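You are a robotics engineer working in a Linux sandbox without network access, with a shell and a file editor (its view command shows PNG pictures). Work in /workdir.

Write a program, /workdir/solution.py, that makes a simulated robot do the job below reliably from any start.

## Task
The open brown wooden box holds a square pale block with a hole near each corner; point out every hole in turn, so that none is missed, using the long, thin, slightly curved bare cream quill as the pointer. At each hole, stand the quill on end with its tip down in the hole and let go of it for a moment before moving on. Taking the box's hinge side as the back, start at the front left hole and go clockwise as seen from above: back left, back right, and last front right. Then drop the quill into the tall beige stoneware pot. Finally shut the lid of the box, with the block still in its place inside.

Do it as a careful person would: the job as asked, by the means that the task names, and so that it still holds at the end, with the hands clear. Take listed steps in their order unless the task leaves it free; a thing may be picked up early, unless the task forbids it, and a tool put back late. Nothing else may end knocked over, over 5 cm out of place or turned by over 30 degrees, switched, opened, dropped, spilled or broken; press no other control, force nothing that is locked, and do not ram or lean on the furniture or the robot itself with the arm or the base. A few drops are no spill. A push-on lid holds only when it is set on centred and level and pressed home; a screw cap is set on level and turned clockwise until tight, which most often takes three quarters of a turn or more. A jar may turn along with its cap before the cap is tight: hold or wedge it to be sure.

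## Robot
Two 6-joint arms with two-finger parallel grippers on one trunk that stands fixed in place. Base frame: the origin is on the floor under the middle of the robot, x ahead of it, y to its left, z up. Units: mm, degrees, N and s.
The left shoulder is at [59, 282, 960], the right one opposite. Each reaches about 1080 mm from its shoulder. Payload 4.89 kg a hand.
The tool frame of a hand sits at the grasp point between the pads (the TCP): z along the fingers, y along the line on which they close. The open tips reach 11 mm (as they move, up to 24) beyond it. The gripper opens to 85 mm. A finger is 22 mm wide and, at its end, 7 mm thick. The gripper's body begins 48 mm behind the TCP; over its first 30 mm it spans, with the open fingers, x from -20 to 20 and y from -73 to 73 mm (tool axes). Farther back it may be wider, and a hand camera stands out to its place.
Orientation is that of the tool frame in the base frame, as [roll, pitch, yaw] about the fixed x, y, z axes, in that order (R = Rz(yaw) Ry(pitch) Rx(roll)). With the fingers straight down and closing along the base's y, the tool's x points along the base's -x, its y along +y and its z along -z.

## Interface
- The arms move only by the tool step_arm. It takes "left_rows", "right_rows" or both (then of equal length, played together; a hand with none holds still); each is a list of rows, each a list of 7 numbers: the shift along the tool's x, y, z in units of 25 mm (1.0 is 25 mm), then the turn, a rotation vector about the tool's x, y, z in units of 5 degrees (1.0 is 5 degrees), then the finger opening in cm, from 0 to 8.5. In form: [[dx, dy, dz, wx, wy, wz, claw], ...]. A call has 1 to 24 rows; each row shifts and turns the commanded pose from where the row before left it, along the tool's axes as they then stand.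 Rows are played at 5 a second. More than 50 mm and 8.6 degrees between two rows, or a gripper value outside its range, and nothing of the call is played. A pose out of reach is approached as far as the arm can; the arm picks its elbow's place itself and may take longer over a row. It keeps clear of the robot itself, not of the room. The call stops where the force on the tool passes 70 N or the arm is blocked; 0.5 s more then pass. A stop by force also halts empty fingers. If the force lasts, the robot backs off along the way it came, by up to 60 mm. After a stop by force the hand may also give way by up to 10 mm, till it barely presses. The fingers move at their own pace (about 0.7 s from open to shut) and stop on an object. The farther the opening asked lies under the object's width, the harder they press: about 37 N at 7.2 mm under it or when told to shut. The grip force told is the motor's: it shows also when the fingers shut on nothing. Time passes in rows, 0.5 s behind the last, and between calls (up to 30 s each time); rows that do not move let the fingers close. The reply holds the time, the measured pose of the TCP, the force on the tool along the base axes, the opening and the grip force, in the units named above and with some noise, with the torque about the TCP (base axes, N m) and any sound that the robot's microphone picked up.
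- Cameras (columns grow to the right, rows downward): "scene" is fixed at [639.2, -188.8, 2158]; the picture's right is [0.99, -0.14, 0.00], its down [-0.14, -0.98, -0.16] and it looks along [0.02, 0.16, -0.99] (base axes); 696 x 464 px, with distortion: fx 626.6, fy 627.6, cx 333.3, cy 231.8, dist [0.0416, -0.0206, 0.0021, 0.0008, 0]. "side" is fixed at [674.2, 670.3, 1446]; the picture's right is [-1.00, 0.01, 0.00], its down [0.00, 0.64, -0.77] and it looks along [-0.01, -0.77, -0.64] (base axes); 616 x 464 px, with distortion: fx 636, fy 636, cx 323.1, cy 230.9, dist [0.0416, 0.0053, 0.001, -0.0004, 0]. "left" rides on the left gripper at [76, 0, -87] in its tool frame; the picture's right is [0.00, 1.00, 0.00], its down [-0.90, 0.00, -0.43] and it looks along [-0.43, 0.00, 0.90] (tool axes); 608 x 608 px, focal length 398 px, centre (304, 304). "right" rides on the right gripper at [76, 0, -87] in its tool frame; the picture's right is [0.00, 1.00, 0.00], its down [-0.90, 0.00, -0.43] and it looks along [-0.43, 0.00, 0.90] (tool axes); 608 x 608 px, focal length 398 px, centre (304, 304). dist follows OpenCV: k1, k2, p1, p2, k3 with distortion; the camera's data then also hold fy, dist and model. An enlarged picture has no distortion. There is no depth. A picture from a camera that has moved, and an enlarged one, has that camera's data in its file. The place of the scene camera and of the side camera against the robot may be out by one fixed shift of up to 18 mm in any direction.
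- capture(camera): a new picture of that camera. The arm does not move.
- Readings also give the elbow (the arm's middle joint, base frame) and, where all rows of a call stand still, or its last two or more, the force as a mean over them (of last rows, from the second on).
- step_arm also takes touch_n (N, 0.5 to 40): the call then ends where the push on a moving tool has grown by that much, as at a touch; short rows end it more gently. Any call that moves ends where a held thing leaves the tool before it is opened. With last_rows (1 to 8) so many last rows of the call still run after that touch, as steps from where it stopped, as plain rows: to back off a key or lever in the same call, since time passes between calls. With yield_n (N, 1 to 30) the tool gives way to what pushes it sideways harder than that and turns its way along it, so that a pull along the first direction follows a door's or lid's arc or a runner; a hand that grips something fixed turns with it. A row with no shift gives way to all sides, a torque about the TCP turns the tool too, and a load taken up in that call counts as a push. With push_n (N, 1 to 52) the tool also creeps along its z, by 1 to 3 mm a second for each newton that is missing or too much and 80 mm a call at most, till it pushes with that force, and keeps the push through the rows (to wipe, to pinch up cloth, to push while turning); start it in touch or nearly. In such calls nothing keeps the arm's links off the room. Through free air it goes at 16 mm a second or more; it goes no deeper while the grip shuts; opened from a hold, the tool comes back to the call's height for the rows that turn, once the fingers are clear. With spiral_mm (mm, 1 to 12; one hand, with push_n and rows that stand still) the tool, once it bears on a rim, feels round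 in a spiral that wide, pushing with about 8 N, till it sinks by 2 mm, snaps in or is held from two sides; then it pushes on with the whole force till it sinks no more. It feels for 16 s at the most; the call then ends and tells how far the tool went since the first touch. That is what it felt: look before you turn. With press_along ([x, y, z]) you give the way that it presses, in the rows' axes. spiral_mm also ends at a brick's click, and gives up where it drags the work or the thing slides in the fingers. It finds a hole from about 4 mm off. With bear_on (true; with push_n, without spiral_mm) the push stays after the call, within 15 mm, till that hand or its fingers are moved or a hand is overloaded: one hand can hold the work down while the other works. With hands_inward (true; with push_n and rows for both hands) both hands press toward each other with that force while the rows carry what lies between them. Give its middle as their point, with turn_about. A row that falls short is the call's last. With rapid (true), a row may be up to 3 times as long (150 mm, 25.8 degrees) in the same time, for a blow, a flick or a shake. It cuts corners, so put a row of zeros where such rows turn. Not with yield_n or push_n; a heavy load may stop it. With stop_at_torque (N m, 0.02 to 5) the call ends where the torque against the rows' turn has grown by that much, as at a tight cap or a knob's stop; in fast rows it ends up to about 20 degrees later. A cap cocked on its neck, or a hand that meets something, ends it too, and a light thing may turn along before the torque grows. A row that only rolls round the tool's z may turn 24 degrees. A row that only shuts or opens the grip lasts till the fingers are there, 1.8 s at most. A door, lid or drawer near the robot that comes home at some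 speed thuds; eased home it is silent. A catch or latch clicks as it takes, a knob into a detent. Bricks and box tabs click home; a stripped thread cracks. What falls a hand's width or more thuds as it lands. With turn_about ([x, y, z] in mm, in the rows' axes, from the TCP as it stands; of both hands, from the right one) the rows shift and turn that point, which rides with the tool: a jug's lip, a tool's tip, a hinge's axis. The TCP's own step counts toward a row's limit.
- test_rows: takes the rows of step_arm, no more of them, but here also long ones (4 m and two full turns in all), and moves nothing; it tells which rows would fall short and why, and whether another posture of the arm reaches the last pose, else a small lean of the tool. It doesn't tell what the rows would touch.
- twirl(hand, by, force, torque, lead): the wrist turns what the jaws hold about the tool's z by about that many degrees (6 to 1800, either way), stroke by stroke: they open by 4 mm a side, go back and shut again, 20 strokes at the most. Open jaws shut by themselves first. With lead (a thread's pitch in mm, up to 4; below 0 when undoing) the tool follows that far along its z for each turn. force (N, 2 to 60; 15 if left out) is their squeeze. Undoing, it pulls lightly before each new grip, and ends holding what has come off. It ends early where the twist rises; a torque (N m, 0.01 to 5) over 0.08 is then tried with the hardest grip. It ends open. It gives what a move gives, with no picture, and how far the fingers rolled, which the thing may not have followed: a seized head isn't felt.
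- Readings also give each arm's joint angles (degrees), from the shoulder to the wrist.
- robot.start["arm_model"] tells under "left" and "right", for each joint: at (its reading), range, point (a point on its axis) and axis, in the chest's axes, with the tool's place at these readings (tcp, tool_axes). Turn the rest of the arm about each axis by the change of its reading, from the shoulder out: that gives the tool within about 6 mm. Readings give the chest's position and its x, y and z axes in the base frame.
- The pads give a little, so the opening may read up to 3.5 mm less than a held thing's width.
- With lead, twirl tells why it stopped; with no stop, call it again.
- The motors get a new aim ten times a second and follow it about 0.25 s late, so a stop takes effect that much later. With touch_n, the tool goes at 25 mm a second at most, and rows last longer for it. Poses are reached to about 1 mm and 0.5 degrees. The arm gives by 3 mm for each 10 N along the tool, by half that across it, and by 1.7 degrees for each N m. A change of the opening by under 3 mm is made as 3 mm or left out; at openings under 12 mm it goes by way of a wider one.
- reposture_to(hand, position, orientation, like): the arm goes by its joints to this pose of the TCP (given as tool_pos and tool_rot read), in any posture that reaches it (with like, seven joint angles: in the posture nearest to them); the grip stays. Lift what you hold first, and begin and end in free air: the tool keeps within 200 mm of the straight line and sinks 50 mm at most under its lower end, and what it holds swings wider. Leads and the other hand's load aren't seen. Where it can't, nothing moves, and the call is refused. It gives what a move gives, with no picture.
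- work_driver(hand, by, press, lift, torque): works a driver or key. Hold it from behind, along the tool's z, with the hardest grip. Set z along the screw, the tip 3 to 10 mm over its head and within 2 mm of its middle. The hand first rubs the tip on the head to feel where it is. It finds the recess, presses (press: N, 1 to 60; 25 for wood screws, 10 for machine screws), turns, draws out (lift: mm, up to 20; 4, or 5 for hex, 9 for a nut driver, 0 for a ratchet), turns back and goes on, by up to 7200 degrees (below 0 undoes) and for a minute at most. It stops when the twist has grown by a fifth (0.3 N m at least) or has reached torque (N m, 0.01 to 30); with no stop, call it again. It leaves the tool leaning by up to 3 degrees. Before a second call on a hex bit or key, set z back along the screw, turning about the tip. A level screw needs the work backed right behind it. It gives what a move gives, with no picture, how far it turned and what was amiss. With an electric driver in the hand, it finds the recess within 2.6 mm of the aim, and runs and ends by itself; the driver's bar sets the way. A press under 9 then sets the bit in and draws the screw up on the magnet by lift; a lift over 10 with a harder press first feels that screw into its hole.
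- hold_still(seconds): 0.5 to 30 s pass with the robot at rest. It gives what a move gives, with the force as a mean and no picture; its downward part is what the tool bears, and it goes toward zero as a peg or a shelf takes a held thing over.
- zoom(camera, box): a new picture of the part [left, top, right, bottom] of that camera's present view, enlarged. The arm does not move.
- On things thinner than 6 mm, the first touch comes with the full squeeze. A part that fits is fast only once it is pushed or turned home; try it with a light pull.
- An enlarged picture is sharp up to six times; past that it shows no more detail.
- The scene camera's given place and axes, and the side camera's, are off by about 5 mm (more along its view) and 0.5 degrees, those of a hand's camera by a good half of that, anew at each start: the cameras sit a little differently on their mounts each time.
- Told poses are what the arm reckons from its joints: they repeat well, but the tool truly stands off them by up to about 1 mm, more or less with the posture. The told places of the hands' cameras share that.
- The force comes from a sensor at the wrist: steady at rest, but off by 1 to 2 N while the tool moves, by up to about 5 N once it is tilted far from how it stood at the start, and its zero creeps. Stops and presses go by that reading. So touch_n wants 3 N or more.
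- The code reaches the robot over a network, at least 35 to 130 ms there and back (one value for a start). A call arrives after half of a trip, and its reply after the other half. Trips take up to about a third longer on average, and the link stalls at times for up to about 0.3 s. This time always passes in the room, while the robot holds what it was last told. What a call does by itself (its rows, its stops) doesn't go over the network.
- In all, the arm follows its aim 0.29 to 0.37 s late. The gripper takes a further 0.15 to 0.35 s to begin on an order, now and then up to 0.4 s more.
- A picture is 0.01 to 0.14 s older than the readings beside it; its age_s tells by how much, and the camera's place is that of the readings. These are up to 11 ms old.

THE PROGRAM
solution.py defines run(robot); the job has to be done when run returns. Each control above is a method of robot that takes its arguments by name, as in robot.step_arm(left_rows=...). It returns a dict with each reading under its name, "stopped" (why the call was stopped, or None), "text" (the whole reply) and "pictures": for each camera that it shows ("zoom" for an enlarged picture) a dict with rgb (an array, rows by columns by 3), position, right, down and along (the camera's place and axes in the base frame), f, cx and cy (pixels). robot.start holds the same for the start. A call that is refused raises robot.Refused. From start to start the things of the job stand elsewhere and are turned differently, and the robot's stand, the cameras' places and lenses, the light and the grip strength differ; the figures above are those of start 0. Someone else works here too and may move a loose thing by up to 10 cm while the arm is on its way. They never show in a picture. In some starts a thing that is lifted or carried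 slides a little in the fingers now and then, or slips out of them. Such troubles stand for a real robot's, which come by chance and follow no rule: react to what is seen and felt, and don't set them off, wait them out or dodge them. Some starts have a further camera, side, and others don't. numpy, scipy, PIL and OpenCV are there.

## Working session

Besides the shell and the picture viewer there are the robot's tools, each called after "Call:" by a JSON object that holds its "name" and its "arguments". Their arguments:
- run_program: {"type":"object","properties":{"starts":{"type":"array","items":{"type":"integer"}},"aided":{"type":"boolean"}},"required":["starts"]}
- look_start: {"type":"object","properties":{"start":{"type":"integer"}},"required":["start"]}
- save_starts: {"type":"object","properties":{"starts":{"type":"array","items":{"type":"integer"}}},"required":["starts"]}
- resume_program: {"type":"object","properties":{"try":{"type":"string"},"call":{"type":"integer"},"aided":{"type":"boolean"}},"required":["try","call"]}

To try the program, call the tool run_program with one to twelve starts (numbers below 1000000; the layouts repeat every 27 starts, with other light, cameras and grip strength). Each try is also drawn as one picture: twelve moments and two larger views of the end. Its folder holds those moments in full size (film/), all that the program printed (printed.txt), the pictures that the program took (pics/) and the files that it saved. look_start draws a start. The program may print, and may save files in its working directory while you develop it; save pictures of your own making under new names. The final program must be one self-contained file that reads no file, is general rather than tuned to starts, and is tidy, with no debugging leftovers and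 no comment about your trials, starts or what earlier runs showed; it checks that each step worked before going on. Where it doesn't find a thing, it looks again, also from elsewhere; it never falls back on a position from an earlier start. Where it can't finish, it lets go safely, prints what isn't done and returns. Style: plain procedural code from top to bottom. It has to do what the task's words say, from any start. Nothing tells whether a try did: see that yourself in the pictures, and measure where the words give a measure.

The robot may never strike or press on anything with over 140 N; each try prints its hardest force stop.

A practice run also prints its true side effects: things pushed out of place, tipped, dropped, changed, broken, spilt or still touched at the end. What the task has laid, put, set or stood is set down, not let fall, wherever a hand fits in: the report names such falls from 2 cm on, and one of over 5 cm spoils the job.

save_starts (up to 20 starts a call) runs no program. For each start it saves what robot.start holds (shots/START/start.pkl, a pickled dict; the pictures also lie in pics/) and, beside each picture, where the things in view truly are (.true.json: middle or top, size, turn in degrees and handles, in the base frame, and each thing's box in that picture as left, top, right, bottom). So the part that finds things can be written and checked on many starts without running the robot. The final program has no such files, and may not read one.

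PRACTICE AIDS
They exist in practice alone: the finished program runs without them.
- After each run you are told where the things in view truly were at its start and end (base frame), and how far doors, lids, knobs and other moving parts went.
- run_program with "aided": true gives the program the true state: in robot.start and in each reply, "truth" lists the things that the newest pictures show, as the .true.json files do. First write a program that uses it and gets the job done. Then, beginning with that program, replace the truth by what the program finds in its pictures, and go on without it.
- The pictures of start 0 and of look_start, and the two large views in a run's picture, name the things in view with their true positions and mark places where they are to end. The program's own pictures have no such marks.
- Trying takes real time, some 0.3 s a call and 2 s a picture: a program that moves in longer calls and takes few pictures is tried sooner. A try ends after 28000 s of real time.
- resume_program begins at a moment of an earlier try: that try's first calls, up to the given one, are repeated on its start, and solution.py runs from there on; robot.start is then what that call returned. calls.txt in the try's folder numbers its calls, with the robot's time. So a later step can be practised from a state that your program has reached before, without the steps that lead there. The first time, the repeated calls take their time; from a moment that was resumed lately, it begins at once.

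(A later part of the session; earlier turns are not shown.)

View /tmp/m.png

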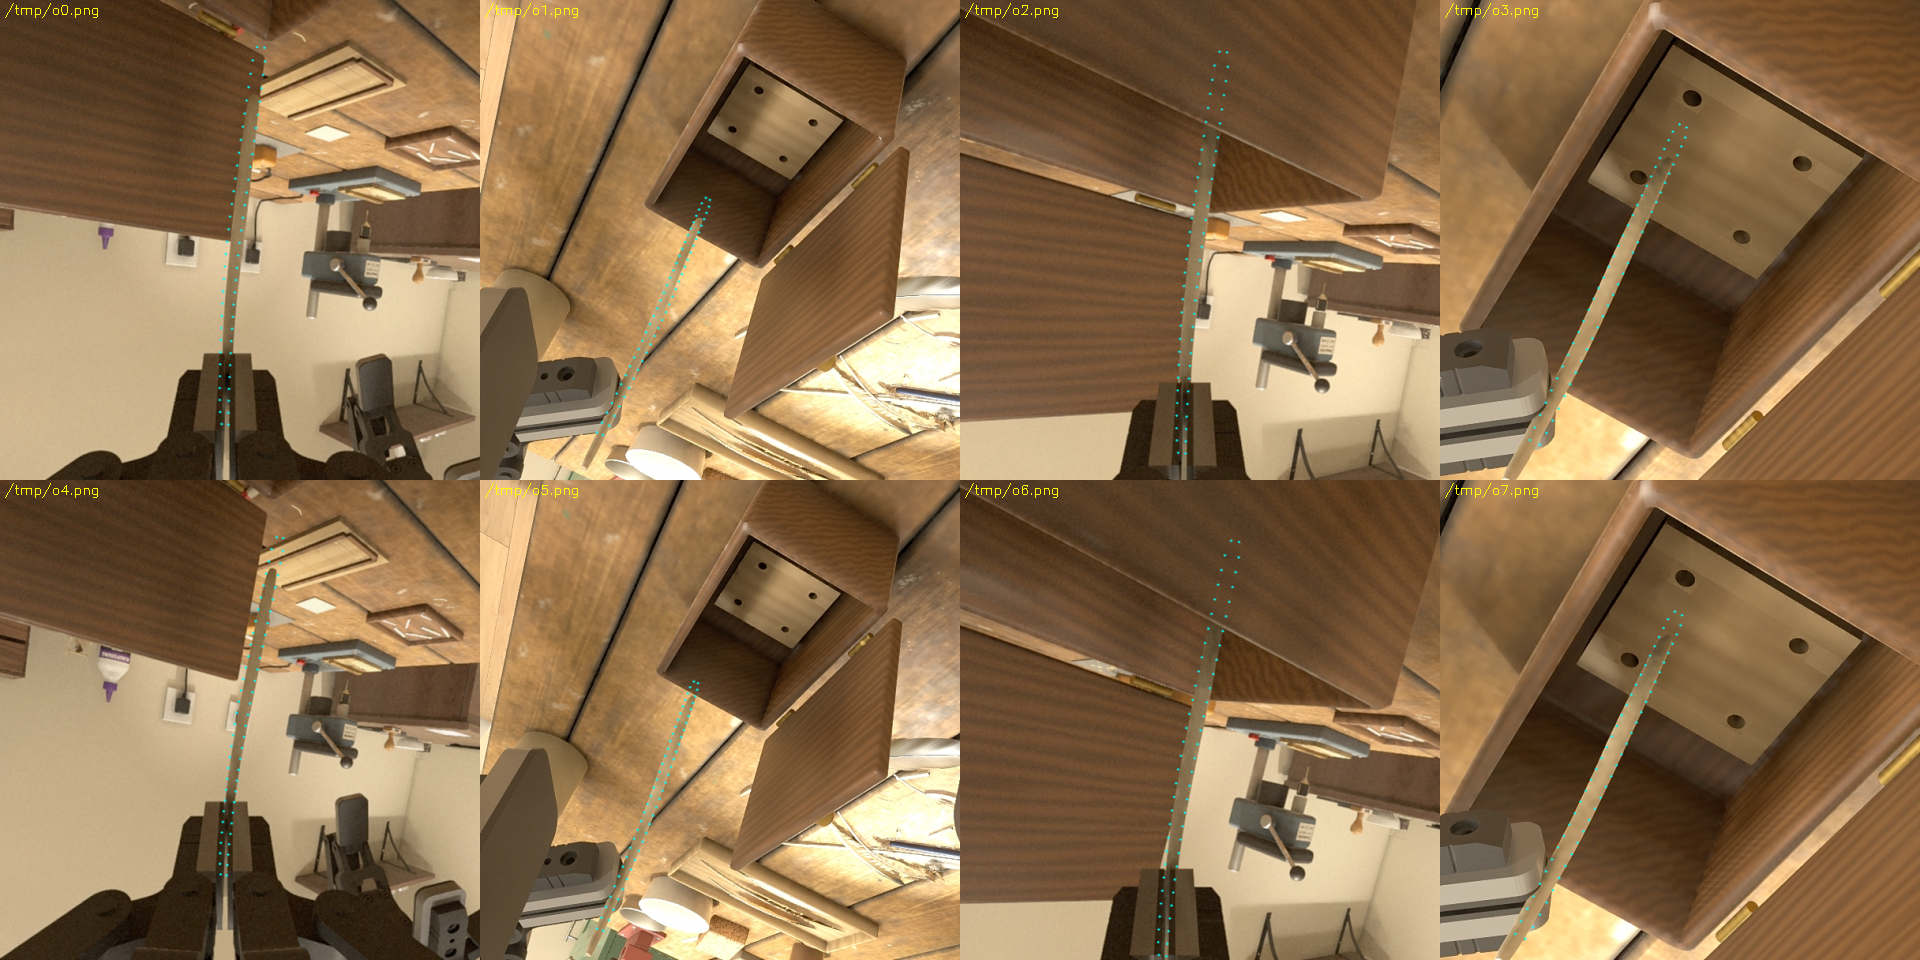

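```bash
cd /workdir/dev; wc -l p*.py; cat mk.sh; cat p1_motion.py
```

```text
  397 p1_motion.py
  145 p2_cam.py
  271 p3_block.py
  235 p4_quillsee.py
  297 p5_pick.py
  151 p6_holes.py
  206 p7_end.py
 1702 total
#!/bin/bash
cd /workdir; cat dev/p[0-9]_*.py dev/dbg.py "$@" > solution.py; python3 -c "import ast;ast.parse(open('solution.py').read())"
"""Point out the block's four holes with the quill, drop the quill into the pot and shut the box.

One hand works while the other one watches with its camera. Lengths are in mm, angles in degrees.
"""
import itertools
from types import SimpleNamespace

import cv2
import numpy as np
from scipy import ndimage, optimize
from scipy.spatial.transform import Rotation

UP = np.array([0.0, 0.0, 1.0])
HANDS = ("left", "right")
OTHER = {"left": "right", "right": "left"}

# The things. Their own frames have x towards the hinge, y to the left and z up from the table.
BENCH_HEIGHT = 760.0
BOX_HALF, BOX_HEIGHT, BOX_WALL = np.array([45.0, 75.0]), 70.0, 6.0
HINGE, LID_LENGTH, LID_THICKNESS = np.array([47.0, 0.0, 71.0]), 98.0, 6.0
KNOB = np.array([-82.7, 0.0, 20.0])
BLOCK_HALF, BLOCK_TOP = 32.0, 23.2
HOLE_RADIUS, HOLE_DEPTH = 2.88, 12.0
HOLE_NAMES = ("front left", "back left", "back right", "front right")
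HOLES = 19.0 * np.array([[-1, 1, 0], [1, 1, 0], [1, -1, 0], [-1, -1, 0]])
POT_RADIUS, POT_MOUTH, POT_HEIGHT = 42.0, 32.0, 125.0

# How far the clear part of the bench reaches before and behind the box's middle, and where the heap of feathers begins.
FREE_STRIP, CLUTTER = np.array([-115.0, 70.0]), 170.0

# The quill's middle line: x runs from its tip to its cut end, y along its bow.
QUILL_LENGTH = 120.0
QUILL_X = [0, 1.5, 3, 10, 30, 51, 64, 80, 94, 108, 115, 120]
QUILL_BOW = [0, 0.1, 0.15, 0.5, 1.5, 2.6, 3.0, 2.8, 2.2, 1.4, 0.8, 0]
QUILL_RADIUS = [1.1, 1.6, 1.9, 2.0, 2.1, 2.05, 2.0, 1.85, 1.7, 1.55, 1.45, 1.15]

# The hand, in its tool frame.
FINGER_END, FINGER_HALF = 24.0, 11.0
LENS = np.array([76.0, 0.0, -87.0])
LENS_AXES = np.array([[0, -0.9021, -0.4315], [1, 0, 0], [0, -0.4315, 0.9021]])

# How the quill is held and carried.
GRIP_STATION, GRIP_DEPTH, PICK_OPENING, GRIP_OPENING = 100.0, 13.0, 14.0, 28.0
SKIM, HOVER = 16.0, 106.0

# Where the cameras go to look over the bench: hand, x, y, how far ahead it looks, roll.
LOOKOUTS = (("left", 780, 130, 0, 90), ("right", 780, -130, 0, -90), ("right", 780, -250, 0, 90),
            ("left", 780, 130, 0, -90), ("left", 720, 250, 120, 0), ("right", 720, -250, 120, 0),
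            ("right", 640, -60, 60, 0), ("left", 640, 60, 60, 0))

S = SimpleNamespace()


class Trouble(Exception):
    """A step didn't work."""


SLIPPED, MISSED = "the quill has left the fingers", "the fingers missed the quill"


# ---------------------------------------------------------------- geometry

def norm(v):
    return np.linalg.norm(v, axis=-1)


def unit(v):
    v = np.asarray(v, float)
    return v / norm(v)[..., None]


def turn(vector):
    return Rotation.from_rotvec(np.asarray(vector, float), degrees=True).as_matrix()


def turn_between(a, b):
    """Rotation vector from orientation a to orientation b, in a's axes."""
    return Rotation.from_matrix(a.T @ b).as_rotvec(degrees=True)


def axes(z, x):
    z = unit(z)
    x = unit(x - z * np.dot(x, z))
    return np.column_stack([x, np.cross(z, x), z])


def place(frame, points):
    return frame[0] + np.asarray(points, float) @ frame[1].T


def local(frame, points):
    return (np.asarray(points, float) - frame[0]) @ frame[1]


def compose(outer, inner):
    return place(outer, inner[0]), outer[1] @ inner[1]


def inverse(frame):
    return -frame[0] @ frame[1], frame[1].T


def shifted(frame, shift):
    return frame[0] + shift, frame[1]


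def quill_line(x):
    x = np.asarray(x, float)
    return np.stack([x, np.interp(x, QUILL_X, QUILL_BOW), 0 * x], -1)


def tangent(quill, station):
    """The quill's direction at the station, away from its tip."""
    return unit(np.diff(place(quill, quill_line([max(station - 8, 0), station + 8])), axis=0)[0])


def level(heading):
    return np.array([np.cos(np.radians(heading)), np.sin(np.radians(heading)), 0.0])


def heading_of(direction):
    return np.degrees(np.arctan2(direction[1], direction[0]))


def lid_frame(angle, box=None):
    """Origin on the hinge; the lid runs along -x and its outer face looks along z."""
    return compose(box or S.box, (HINGE, turn([0, angle, 0])))


# ---------------------------------------------------------------- kinematics

def read_arm(start, hand):
    model = start["arm_model"][hand]
    point, axis, tcp = (np.array(model[key], float) for key in ("point", "axis", "tcp"))
    wrist = point[5] + axis[5] * np.dot(tcp - point[5], axis[5])
    links = [norm(v - axis[1] * np.dot(v, axis[1]))
             for v in (point[3] - point[1], point[4] - point[3], wrist - point[4])]
    return SimpleNamespace(sign=np.sign(axis[0][2]), base=point[0] + start["chest position"],
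                           offset=np.dot(wrist - point[0], axis[1]), links=links, tool=norm(tcp - wrist),
                           limits=np.array(model["range"], float)[[0, 1, 3, 4, 5, 6]])


def skeleton(hand, joints):
    """The tool's pose, and the arm's side direction, elbow, forearm end and wrist."""
    arm, q = S.arms[hand], np.radians(joints)
    ahead = np.array([np.cos(q[0]), arm.sign * np.sin(q[0]), 0])
    side = np.array([-ahead[1], ahead[0], 0])
    pitches = np.array([q[1], q[1] + q[2], q[1] + q[2] - q[3] + np.pi / 2, q[1] + q[2] - q[3]])
    upper, fore, link, back = np.outer(np.sin(pitches), ahead) + np.outer(np.cos(pitches), UP)
    elbow = arm.base + arm.links[0] * upper
    end = elbow + arm.links[1] * fore
    wrist = end + arm.links[2] * link + arm.offset * side
    z = arm.sign * np.cos(q[4]) * side - np.sin(q[4]) * back
    across = -arm.sign * np.cos(q[4]) * back - np.sin(q[4]) * side
    cos, sin = np.cos(q[5]), arm.sign * np.sin(q[5])
    orientation = np.column_stack([-link * cos - across * sin, link * sin - across * cos, z])
    return (wrist + arm.tool * z, orientation), side, elbow, end, wrist


def solve_arm(hand, pose):
    """Joint angles for a pose of the tool, or None where it lies beyond easy reach."""
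    arm, (position, orientation) = S.arms[hand], pose
    z = orientation[:, 2]
    wrist = position - arm.tool * z - arm.base
    if norm(wrist[:2]) < 250:
        return None
    heading = np.arctan2(wrist[1], wrist[0]) - np.arcsin(arm.offset / norm(wrist[:2]))
    ahead = np.array([np.cos(heading), np.sin(heading), 0])
    side = np.array([-ahead[1], ahead[0], 0])
    pitch = np.arctan2(-z @ ahead, -z[2])
    link = np.cos(pitch) * ahead - np.sin(pitch) * UP
    end = wrist - arm.links[2] * link
    a, b = arm.links[:2]
    cos = ((end @ ahead) ** 2 + end[2] ** 2 - a * a - b * b) / (2 * a * b)
    if abs(cos) > 1:
        return None
    elbow = np.arccos(cos)
    shoulder = np.arctan2(end @ ahead, end[2]) - np.arctan2(b * np.sin(elbow), a + b * cos)
    roll = np.arctan2(link @ orientation[:, 1], -link @ orientation[:, 0])
    joints = np.degrees([arm.sign * heading, shoulder, elbow, shoulder + elbow - pitch,
                         np.arccos(np.clip(arm.sign * z @ side, -1, 1)), arm.sign * roll])
    inside = np.all(joints > arm.limits[:, 0] + 4) and np.all(joints < arm.limits[:, 1] - 4)
    return joints if inside and joints[2] > 10 and 15 < joints[4] < 165 else None


def pose_of(hand):
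    angles = S.reading[hand + "_tool_rot"]
    return np.array(S.reading[hand + "_tool_pos"], float), Rotation.from_euler("xyz", angles, degrees=True).as_matrix()


def joints_of(hand):
    return np.array(S.reading[hand + "_joint angles"], float)[[0, 1, 3, 4, 5, 6]]


# ---------------------------------------------------------------- clearance

def hand_balls(opening):
    """Balls (x, y, z, radius) in the tool frame that cover the fingers, the camera and the wrist."""
    end = FINGER_END - 13 * (opening / 85) ** 3
    pad, knuckle = opening / 2 + 4, 52 + 0.13 * opening
    finger = [[x, pad, end - z, 6] for x in (-6, 6) for z in (5, 15, 25)]
    finger += [[0, pad + 8, end - 38, 15], [0, (pad + 8 + knuckle) / 2, end - 58, 17], [0, knuckle, end - 82, 16],
               [0, 22, -70, 26]]
    finger = np.array(finger, float)
    body = [[0, 0, -z, 42] for z in (105, 135, 165, 195)] + [[0, 0, -242, 52], [0, 0, -270, 46]]
    return np.vstack([finger, finger * [1, -1, 1, 1], body, [[-46, 0, -95, 34], [55, 0, -112, 20], [84, 0, -99, 32]]])


def arm_balls(hand, joints, opening):
    pose, side, elbow, end, wrist = skeleton(hand, joints)
    arm = S.arms[hand]
    balls = hand_balls(opening)
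    balls[:, :3] = place(pose, balls[:, :3])
    inward = side * arm.offset
    for a, b, count, radius in ((wrist, end + inward, 3, 48), (end + 1.1 * inward, end - 0.1 * inward, 4, 54),
                                (end, elbow, 8, 52), (elbow + inward, arm.base + inward, 6, 70)):
        balls = np.vstack([balls, np.column_stack([np.linspace(a, b, count), np.full(count, radius)])])
    return balls, pose


def quill_balls(quill):
    return np.column_stack([place(quill, quill_line(np.linspace(0, QUILL_LENGTH, 13))), np.full(13, 3.0)])


def slab_distance(frame, low, high, points):
    inside = local(frame, points)
    gap = np.maximum(np.array(low) - inside, inside - np.array(high))
    return norm(np.maximum(gap, 0)) + np.minimum(gap.max(1), 0)


def room_distance(points):
    """Distance of points from the box, its lid, the block and the pot."""
    distance = np.full(len(points), 500.0)
    if S.box is not None:
        inside = local(S.box, points)
        wall = np.abs((np.abs(inside[:, :2]) - BOX_HALF + BOX_WALL / 2).max(1)) - BOX_WALL / 2
        gap = np.column_stack([wall, inside[:, 2] - BOX_HEIGHT])
        distance = norm(np.maximum(gap, 0)) + np.minimum(gap.max(1), 0)
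        lid, half = lid_frame(S.lid), BOX_HALF[1]
        distance = np.minimum(distance, slab_distance(lid, [-LID_LENGTH, -half, 0], [0, half, LID_THICKNESS], points))
        distance = np.minimum(distance, slab_distance(lid, [-90, -8, 0], [-74, 8, 22], points))
        distance = np.minimum(distance, slab_distance(S.box, [*-BOX_HALF, 0], [*BOX_HALF, BOX_WALL], points))
        distance = np.minimum(distance, slab_distance(S.block, [-BLOCK_HALF] * 2 + [-20], [BLOCK_HALF] * 2 + [0], points))
    if S.pot is not None:
        radius = norm(points[:, :2] - S.pot[:2])
        gap = np.column_stack([np.maximum(radius - POT_RADIUS, POT_MOUTH - radius), points[:, 2] - S.pot[2]])
        distance = np.minimum(distance, norm(np.maximum(gap, 0)) + np.minimum(gap.max(1), 0))
    return distance


def ball_gap(a, b):
    return (norm(a[:, None, :3] - b[None, :, :3]) - a[:, None, 3] - b[None, :, 3]).min()


def other_balls(hand):
    return arm_balls(OTHER[hand], joints_of(OTHER[hand]), S.opening[OTHER[hand]])[0]


def clearances(hand, joints, opening, others):
    """Free room towards the table, the things on it, the other arm and a standing quill."""
    balls, pose = arm_balls(hand, joints, opening)
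    standing = 500.0 if S.standing is None else ball_gap(balls, quill_balls(S.standing))
    if S.holder == hand:
        balls = np.vstack([balls, quill_balls(compose(pose, S.grasp))])
    return np.array([(balls[:, 2] - balls[:, 3]).min() - S.table, (room_distance(balls[:, :3]) - balls[:, 3]).min(),
                     ball_gap(balls, others) if others is not None else 500.0, standing])


def is_free(hand, pose, opening, least=(15, 8, 15, -99), others=None):
    joints = solve_arm(hand, pose)
    return joints is not None and bool(np.all(clearances(hand, joints, opening, others) >= least))


# ---------------------------------------------------------------- moving

def play(hand, poses, rest=1, **options):
    """Send the hand through the poses. With touch_n it ends at a touch, and tells so; any other stop is trouble."""
    rows, last = [], pose_of(hand)
    claw = S.opening[hand] / 10
    for pose in poses:
        shift, spin = local(last, pose[0]) / 25, turn_between(last[1], pose[1]) / 5
        rows.append([*shift.tolist(), *spin.tolist(), claw])
        last = pose
    rows += [[0.0] * 6 + [claw]] * rest
    for first in range(0, len(rows), 24):
        try:
            S.reading = S.robot.step_arm(**{hand + "_rows": rows[first:first + 24]}, **options)
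        except S.robot.Refused as refusal:
            raise Trouble("a move was refused (%s)" % refusal)
        stopped = S.reading["stopped"]
        if S.holder == hand and not holds(hand):
            LOG('LOST', hand, stopped, held_quill()[0] - S.block[0], held_quill()[1][:, 0])
            raise Trouble(SLIPPED)
        if stopped and "as much as was asked" in stopped:
            return True
        if stopped or "out of reach" in S.reading["text"]:
            raise Trouble(stopped or "a pose is out of reach")
    return False


def holds(hand):
    """Whether the fingers press on something as thin as the quill."""
    return S.reading[hand + "_grasp_force"] > 6 and 1.2 < S.reading[hand + "_gripper_width"] < 6


def line(a, b, step=30.0):
    spin = turn_between(a[1], b[1])
    count = int(max(norm(b[0] - a[0]) / step, norm(spin) / min(6, step / 2))) + 1
    return [(a[0] + (b[0] - a[0]) * t, a[1] @ turn(spin * t)) for t in np.arange(1, count + 1) / count]


def glide(hand, pose, step=30.0, **options):
    return play(hand, line(pose_of(hand), pose, step), **options)


def set_fingers(hand, opening):
    """Move the fingers, and wait till they are there or press on something."""
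    if S.opening[hand] != opening:
        S.opening[hand] = float(opening)
        for _ in range(5):
            before = S.reading[hand + "_gripper_width"]
            play(hand, [], rest=4)
            width = S.reading[hand + "_gripper_width"]
            if abs(width - opening) < 1.5 and opening > 12 or abs(width - before) < 0.6 and S.reading[hand + "_grasp_force"] > 2:
                break


def swing(hand, a, b):
    """Poses from a to b: the point goes straight where it can, the turn follows the joints."""
    qa, qb = solve_arm(hand, a), solve_arm(hand, b)
    qa = joints_of(hand) if qa is None else qa
    if qb is None:
        return None
    count = int(max(norm(b[0] - a[0]) / 28, np.abs(qb - qa).max() / 6)) + 1
    while True:
        times = np.arange(count + 1) / count
        joints = [qa + (qb - qa) * t for t in times]
        poses = [skeleton(hand, q)[0] for q in joints]
        direct = [(a[0] + (b[0] - a[0]) * t, pose[1]) for t, pose in zip(times, poses)]
        solved = [solve_arm(hand, pose) for pose in direct[1:]]
        if all(q is not None for q in solved) and np.abs(np.diff([qa] + solved, axis=0)).max() < 12:
            poses, joints = direct, [qa] + solved
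        if all(norm(u[0] - v[0]) < 36 and norm(turn_between(u[1], v[1])) < 7 for u, v in zip(poses, poses[1:])):
            return list(zip(poses[1:], joints[1:]))
        count += 1 + count // 5


def raised(hand, pose, height):
    """The pose lifted, and drawn towards the shoulder as far as the reach asks."""
    home = unit((S.arms[hand].base - pose[0]) * [1, 1, 0])
    for back in range(0, 200, 20):
        candidate = shifted(pose, height * UP + back * home)
        if solve_arm(hand, candidate) is not None:
            return candidate
    return pose


def route(hand, goal, by_home=False):
    """A free way to the goal, with more room to spare the farther it is from both ends; or None."""
    start, joints = pose_of(hand), solve_arm(hand, goal)
    if joints is None:
        return None
    others, opening = other_balls(hand), S.opening[hand]
    ends = [(pose[0], clearances(hand, q, opening, others)) for pose, q in ((start, joints_of(hand)), (goal, joints))]
    for first, last in ((0, 0), (0, 50), (50, 0), (50, 50), (0, 120), (120, 0), (120, 120), (190, 190)):
        stops = [start, raised(hand, start, first)][:1 + bool(first)] + [S.home[hand]] * by_home
        stops += [raised(hand, goal, last)] * bool(last) + [goal]
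        legs = [swing(hand, a, b) for a, b in zip(stops, stops[1:])]
        if any(leg is None for leg in legs):
            continue
        path = [step for leg in legs for step in leg]
        for pose, q in path:
            need = np.array([55.0, 25.0, 25.0, 25.0])
            for position, room in ends:
                gone = np.array([norm(pose[0] - position)] + [norm((pose[0] - position)[:2])] * 3)
                need = np.minimum(need, np.minimum(room - 2, [55, 10, 15, 15]) + 0.2 * np.maximum(gone - 15, 0))
            if np.any(clearances(hand, q, opening, others) < need):
                break
        else:
            return [pose for pose, _ in path]
    return None


def travel(hand, goal):
    """Go to the goal by a free way. An empty other hand makes room if it has to."""
    joints, other = solve_arm(hand, goal), OTHER[hand]
    if joints is None:
        raise Trouble("a pose is out of reach")
    crowded = clearances(hand, joints, S.opening[hand], other_balls(hand))[2] < 12
    path = None if crowded else route(hand, goal) or (route(hand, goal, True) if hand != S.holder else None)
    if path is None and other != S.holder and norm(pose_of(other)[0] - S.home[other][0]) > 20:
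        play(other, route(other, S.home[other]) or [])
    if path is None and clearances(hand, joints, S.opening[hand], other_balls(hand))[2] > 0:
        path = route(hand, goal) or route(hand, goal, True)
    if path is None:
        raise Trouble("no free way for the %s hand" % hand)
    play(hand, path)
```

```bash
cd /workdir/dev; cat p2_cam.py p6_holes.py
```

```text
# ---------------------------------------------------------------- cameras

def view_of(picture, camera):
    if camera in HANDS:
        told = compose(pose_of(camera), (LENS, LENS_AXES))
    else:
        told = np.array(picture["position"], float), axes(picture["along"], np.array(picture["right"], float))
    dist = picture.get("dist")
    arms = np.vstack([arm_balls(hand, joints_of(hand), S.opening[hand])[0] for hand in HANDS])
    return SimpleNamespace(rgb=np.asarray(picture["rgb"]), camera=camera, told=told, arms=arms,
                           dist=None if dist is None else np.array(dist),
                           focal=np.array([picture["f"], picture.get("fy") or picture["f"]]),
                           centre=np.array([picture["cx"], picture["cy"]]))


def lens_frame(view, mount=None):
    """The camera's pose with the error of its mount taken out."""
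    mount = S.mount[view.camera] if mount is None else mount
    return compose(view.told, (mount[:3], turn(mount[3:])))


def project(view, points, frame=None):
    seen = local(frame or lens_frame(view), points)
    flat = seen[..., :2] / np.maximum(seen[..., 2:], 1)
    if view.dist is not None:
        k1, k2, p1, p2, k3 = view.dist
        x, y = np.clip(flat[..., 0], -1.2, 1.2), np.clip(flat[..., 1], -1.2, 1.2)
        r = x * x + y * y
        gain = 1 + r * (k1 + r * (k2 + r * k3))
        flat = np.stack([x * gain + 2 * p1 * x * y + p2 * (r + 2 * x * x),
                         y * gain + 2 * p2 * x * y + p1 * (r + 2 * y * y)], -1)
    return flat * view.focal + view.centre - 0.5


def sample(image, pixels):
    pixels = pixels.astype(np.float32)
    return cv2.remap(image, pixels[..., 0], pixels[..., 1], cv2.INTER_LINEAR, borderValue=(np.nan,) * 4)


def smoothed(view, point, grain):
    """The picture with details finer than the grain (mm at that point) blurred away."""
    sigma = grain * view.focal[0] / norm(point - view.told[0])
    return cv2.GaussianBlur(view.rgb.astype(np.float32), (0, 0), max(sigma, 0.3))


def paleness(image):
    """High on cream, low on brown wood, and nearly blind to the wood's grain."""
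    shade = np.log(image + 6)
    return shade[..., 1] - 0.8 * shade[..., 0]


def top_view(view, frame, half, step):
    """The picture redrawn on the frame's plane, with rows along its x, and the place of each pixel."""
    x, y = (np.arange(-h, h + step / 2, step) for h in half)
    grid = place(frame, np.stack(np.meshgrid(x, y, [0.0], indexing="ij"), -1)[:, :, 0])
    return sample(smoothed(view, frame[0], 0.45 * step), project(view, grid)), grid


def footprint(view, height):
    """The middle and half size of the part of the bench that the view shows at the height."""
    x, y = np.meshgrid(np.arange(450, 1101, 25.0), np.arange(-700, 701, 25.0))
    points = np.column_stack([x.ravel(), y.ravel(), np.full(x.size, height)])
    pixels = project(view, points)
    points = points[np.all((pixels > 0) & (pixels < view.rgb.shape[1::-1]), 1)]
    if len(points) == 0:
        return (np.array([750.0, 0, height]), np.eye(3)), np.array([100.0, 100.0])
    return ((points.min(0) + points.max(0)) / 2, np.eye(3)), np.ptp(points, axis=0)[:2] / 2 + 25


def moved(image, shift):
    """At each pixel, the value found the given rows and columns farther on."""
    matrix = np.float32([[1, 0, shift[1]], [0, 1, shift[0]]])
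    return cv2.warpAffine(image, matrix, image.shape[1::-1], flags=cv2.WARP_INVERSE_MAP | cv2.INTER_LINEAR,
                          borderMode=cv2.BORDER_REPLICATE)


def compass(count):
    angles = np.arange(count) * 2 * np.pi / count
    return np.column_stack([np.cos(angles), np.sin(angles)])


def peaks(score, count, apart, least):
    score, found = np.nan_to_num(score, nan=-9.0), []
    while len(found) < count and score.max() > least:
        i, j = np.unravel_index(score.argmax(), score.shape)
        found.append((i, j))
        score[max(i - apart, 0):i + apart + 1, max(j - apart, 0):j + apart + 1] = -9
    return found


def look(camera):
    S.views[camera] = view_of(S.robot.capture(camera=camera)["pictures"][camera], camera)
    return S.views[camera]


def look_closely(camera, points, margin):
    """An enlarged picture of the points, with a margin in mm around them."""
    whole = S.views[camera]
    if camera in HANDS:
        whole = SimpleNamespace(**{**vars(whole), "told": compose(pose_of(camera), (LENS, LENS_AXES))})
    points = np.atleast_2d(points)
    pixels = project(whole, points)
    border = margin * whole.focal[0] / norm(points - whole.told[0]).min()
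    size = np.array(whole.rgb.shape[1::-1], float)
    share = np.clip(((np.ptp(pixels, axis=0) + 2 * border) / size).max(), 1 / 6, 1)
    if share > 0.9:
        return look(camera)
    corner = np.clip((pixels.min(0) + pixels.max(0) - share * size) / 2, 0, size * (1 - share))
    box = [int(v) for v in (*corner, *(corner + share * size))]
    return view_of(S.robot.zoom(camera=camera, box=box)["pictures"]["zoom"], camera)


def viewing_pose(hand, eye, target, roll=0.0, others=None):
    """A free pose with the camera at the eye and the target in its picture, rolled about as asked; else None.

    With no roll the camera is on the robot's side of the fingers; 90 puts it on the arm's outer side.
    """
    arm = S.arms[hand]
    inward = unit((arm.base - eye) * [1, 1, 0])
    for more, lean in sorted(itertools.product(range(-165, 181, 15), (0, 12, 24)), key=lambda c: abs(c[0]) + 2 * c[1]):
        aimed = axes(target - eye, -turn(arm.sign * (roll + more) * UP) @ inward)[:, [1, 0, 2]] * [-1, 1, 1]
        aimed = turn(lean * np.cross(UP, inward)) @ aimed
        pose = compose((eye, aimed), inverse((LENS, LENS_AXES)))
        seen = local((eye, aimed), target)
        if seen[1] < 0.06 * seen[2] and is_free(hand, pose, S.opening[hand], (60, 30, 25, 30), others):
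            return pose
    return None


def begin(robot):
    vars(S).clear()
    start = robot.start
    S.robot, S.reading = robot, start
    S.arms = {hand: read_arm(start, hand) for hand in HANDS}
    S.opening = {hand: 85.0 for hand in HANDS}
    S.home = {hand: (S.arms[hand].base + [410, 120 * S.arms[hand].sign, 140], turn([0, 180, 0])) for hand in HANDS}
    S.views = {camera: view_of(picture, camera) for camera, picture in start["pictures"].items()}
    S.mount = {camera: np.zeros(6) for camera in S.views}
    S.table, S.lid, S.worker = BENCH_HEIGHT, 92.0, "left"
    S.box = S.block = S.pot = S.standing = S.hole = S.holder = S.grasp = None
    S.sightings, S.lost, S.misses = [], None, 0
    S.doubtful = S.unsure = False
    S.bias = {hand: 0.0 for hand in HANDS}


# ---------------------------------------------------------------- pointing out the holes

def both_views(hand, points, margin):
    """The points as the working hand and the watching one see them; the block's place is corrected on the way."""
    own = look_closely(hand, points, margin)
    watch = look_closely(OTHER[hand], np.vstack([points, place(S.block, 1.2 * HOLES)]), margin)
    if not follow_block(watch):
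        check_box(OTHER[hand])
    return own, watch


def measure_grasp(hand, spread, with_tip):
    """See with both cameras how the quill sits in the fingers. Its tip shows well only above the box."""
    tool, guess = pose_of(hand), held_quill()
    stations = np.arange(QUILL_LENGTH)
    station = stations[norm(place(S.grasp, quill_line(stations)) - [0, 0, GRIP_DEPTH + 5]).argmin()]
    known = ties(station, place(tool, place(S.grasp, quill_line(station)) * [1, 0, 1]), [6, 2, 6], tool[1])
    views = both_views(hand, place(guess, quill_line([0, station])), 8 + spread[0])
    quill, traces = measure_quill(views, guess, spread, known, (with_tip, False))
    grasp = compose(inverse(tool), quill)
    DBG('grasp', *views, 'moved', grasp[0] - S.grasp[0], 'pinch', place(grasp, quill_line(station)), [(float(t.seen), float(t.open), list(t.ends)) for t in traces])
    if any(t.seen < min(30, 0.5 * t.open) for t in traces):
        raise Trouble("the quill isn't seen in the fingers")
    S.grasp = grasp


def tip_in_box():
    return bool(np.all(np.abs(local(S.box, held_quill()[0])[:2]) < BOX_HALF))


def lift_out(hand):
    """If the quill's tip is in the box, raise it above the rim."""
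    rise = S.block[0][2] + HOVER - held_quill()[0][2]
    if rise > 5 and tip_in_box():
        glide(hand, raised(hand, pose_of(hand), rise), step=15)


def insert(hand, number):
    """Bring the quill's tip down to the bottom of the hole, feeling to either side if it lands on the edge."""
    def over(height, aside=0.0):
        return upright_pose(S.grasp, place(S.block, HOLES[number] + [0, S.bias[hand] + aside, height]), heading)

    heading = hole_heading(hand, S.grasp, number)
    way = line(pose_of(hand), over(SKIM), 8)
    from_above = S.doubtful or not tip_in_box() or not all(is_free(hand, pose, S.opening[hand], (15, 1, 0, -99)) for pose in way)
    S.doubtful, asides = True, [0, 1.6, -1.6, 0, 3.0, -3.0]
    for _ in range(8):
        if from_above:
            lift_out(hand)
            travel(hand, over(HOVER))
            check_box(OTHER[hand])
            measure_grasp(hand, (25, 4, 8, 20), True)
            way = line(pose_of(hand), over(HOVER), 8) + line(over(HOVER), over(55), 15) + line(over(55), over(SKIM), 8)
        play(hand, way, rest=2)
        measure_grasp(hand, (10, 2, 4, 0), False)
        glide(hand, over(SKIM - 2, asides[0]), step=2)
        touched = glide(hand, over(-HOLE_DEPTH - 7, asides[0]), step=1.3, rest=0, touch_n=3.5)
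        depth = S.block[0][2] - held_quill()[0][2]
        say(hand, 'in', number, asides[0], held_quill()[0] - place(S.block, HOLES[number]))
        if touched and abs(depth - HOLE_DEPTH) < 4.5:
            S.bias[hand], S.doubtful = np.clip(S.bias[hand] + asides[0], -2.5, 2.5), False
            return
        way, on_edge = line(pose_of(hand), shifted(pose_of(hand), (SKIM + depth) * UP), 4), abs(depth) < 2.5
        asides = asides[int(on_edge):]
        from_above = not on_edge or len(asides) == 3
        if not asides:
            break
    raise Trouble("the tip doesn't go into the hole")


def let_go(hand, number):
    """Lean the quill a little, as it will by itself in the wide hole, then open the fingers and draw them back."""
    hole, tool = place(S.block, HOLES[number]), pose_of(hand)
    lean, pivot = turn(6 * unit(np.cross(tool[1][:, 2], UP))), hole - 7 * UP
    play(hand, line(tool, (pivot + lean @ (tool[0] - pivot) + UP, lean @ tool[1]), 3))
    S.holder, S.standing, S.hole, S.worker = None, held_quill(), number, hand
    set_fingers(hand, GRIP_OPENING + 8)
    tool = pose_of(hand)
    glide(hand, shifted(tool, -45 * unit(tool[1][:, 2] - 0.3 * UP)), step=10, rest=8)


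def measure_standing(hand):
    """See with both cameras how the quill stands in its hole."""
    views = both_views(hand, place(seated(S.hole)[0], quill_line([10, QUILL_LENGTH])), 30)
    hole, (guess, known) = place(S.block, HOLES[S.hole]), seated(S.hole)
    guess = guess[0], axes(UP, S.standing[1][:, 1])[:, [2, 0, 1]]
    quill, traces = measure_quill(views, guess, (3, 6, 30, 4), known)
    DBG('stand', *views, quill[0] - hole, quill[1][:, 0], [(float(t.seen), float(t.open), list(t.ends)) for t in traces])
    astray = norm(place(quill, quill_line(HOLE_DEPTH)) - hole) > 4 or quill[1][2, 0] < 0.92
    if astray or any(t.seen < min(30, 0.5 * t.open) for t in traces):
        S.standing, S.lost = None, hole
        raise Trouble("the quill doesn't stand in the hole")
    S.standing, S.unsure = quill, False


def draw_out(goal):
    """Take the standing quill, with a hand that can bring it to the goal, and lift it out of the box."""
    grips = list(standing_grips(S.standing, (S.worker, OTHER[S.worker])))
    if not grips:
        rescue(S.standing, goal)
        return
    hand, pose, grasp = next((grip for grip in grips if suits(grip[0], grip[2], goal)), grips[0])
    set_fingers(hand, GRIP_OPENING)
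    travel(hand, shifted(pose, -40 * pose[1][:, 2]))
    if hand != S.worker or S.unsure:
        S.worker, before = hand, S.standing
        post_watcher(OTHER[hand])
        measure_standing(hand)
        pose = shifted(pose, place(S.standing, quill_line(GRIP_STATION)) - place(before, quill_line(GRIP_STATION)))
    S.unsure = True
    glide(hand, pose, step=8, rest=2)
    pinch(hand, compose(inverse(pose), S.standing), -45 * pose[1][:, 2])
    out = shifted(pose, 22 * tangent(held_quill(), 10))
    upright = upright_pose(S.grasp, place(S.block, HOLES[S.hole]) + SKIM * UP, heading_of(pose[1][:, 2]))
    play(hand, line(pose_of(hand), out, 3) + line(out, upright, 6))


def pick_up(goal):
    """Find the quill and take it, however it lies or stands."""
    quill, S.doubtful = find_quill(), True
    gaps = norm(place(S.block, HOLES) - place(quill, quill_line(HOLE_DEPTH)))
    if gaps.min() < 6 and quill[1][2, 0] > 0.95:
        S.standing, S.hole, S.unsure = quill, gaps.argmin(), True
        draw_out(goal)
    elif place(quill, quill_line([0, QUILL_LENGTH]))[:, 2].max() < S.table + 6 and room_distance(quill_balls(quill)[:, :3]).max() > 8:
        pick_lying(quill, goal)
    else:
        rescue(quill, goal)


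def fetch(goal):
    """Get the quill into a hand that can take it to the goal; tells which hand."""
    if S.standing is not None:
        draw_out(goal)
    for _ in range(4):
        if S.holder is None:
            pick_up(goal)
        if S.holder is not None:
            if suits(S.holder, S.grasp, goal):
                return S.holder
            lay_down(goal)
    raise Trouble("no grip on the quill will do")


def point_out(number):
    hand = fetch(number)
    insert(hand, number)
    let_go(hand, number)
    measure_standing(hand)
```

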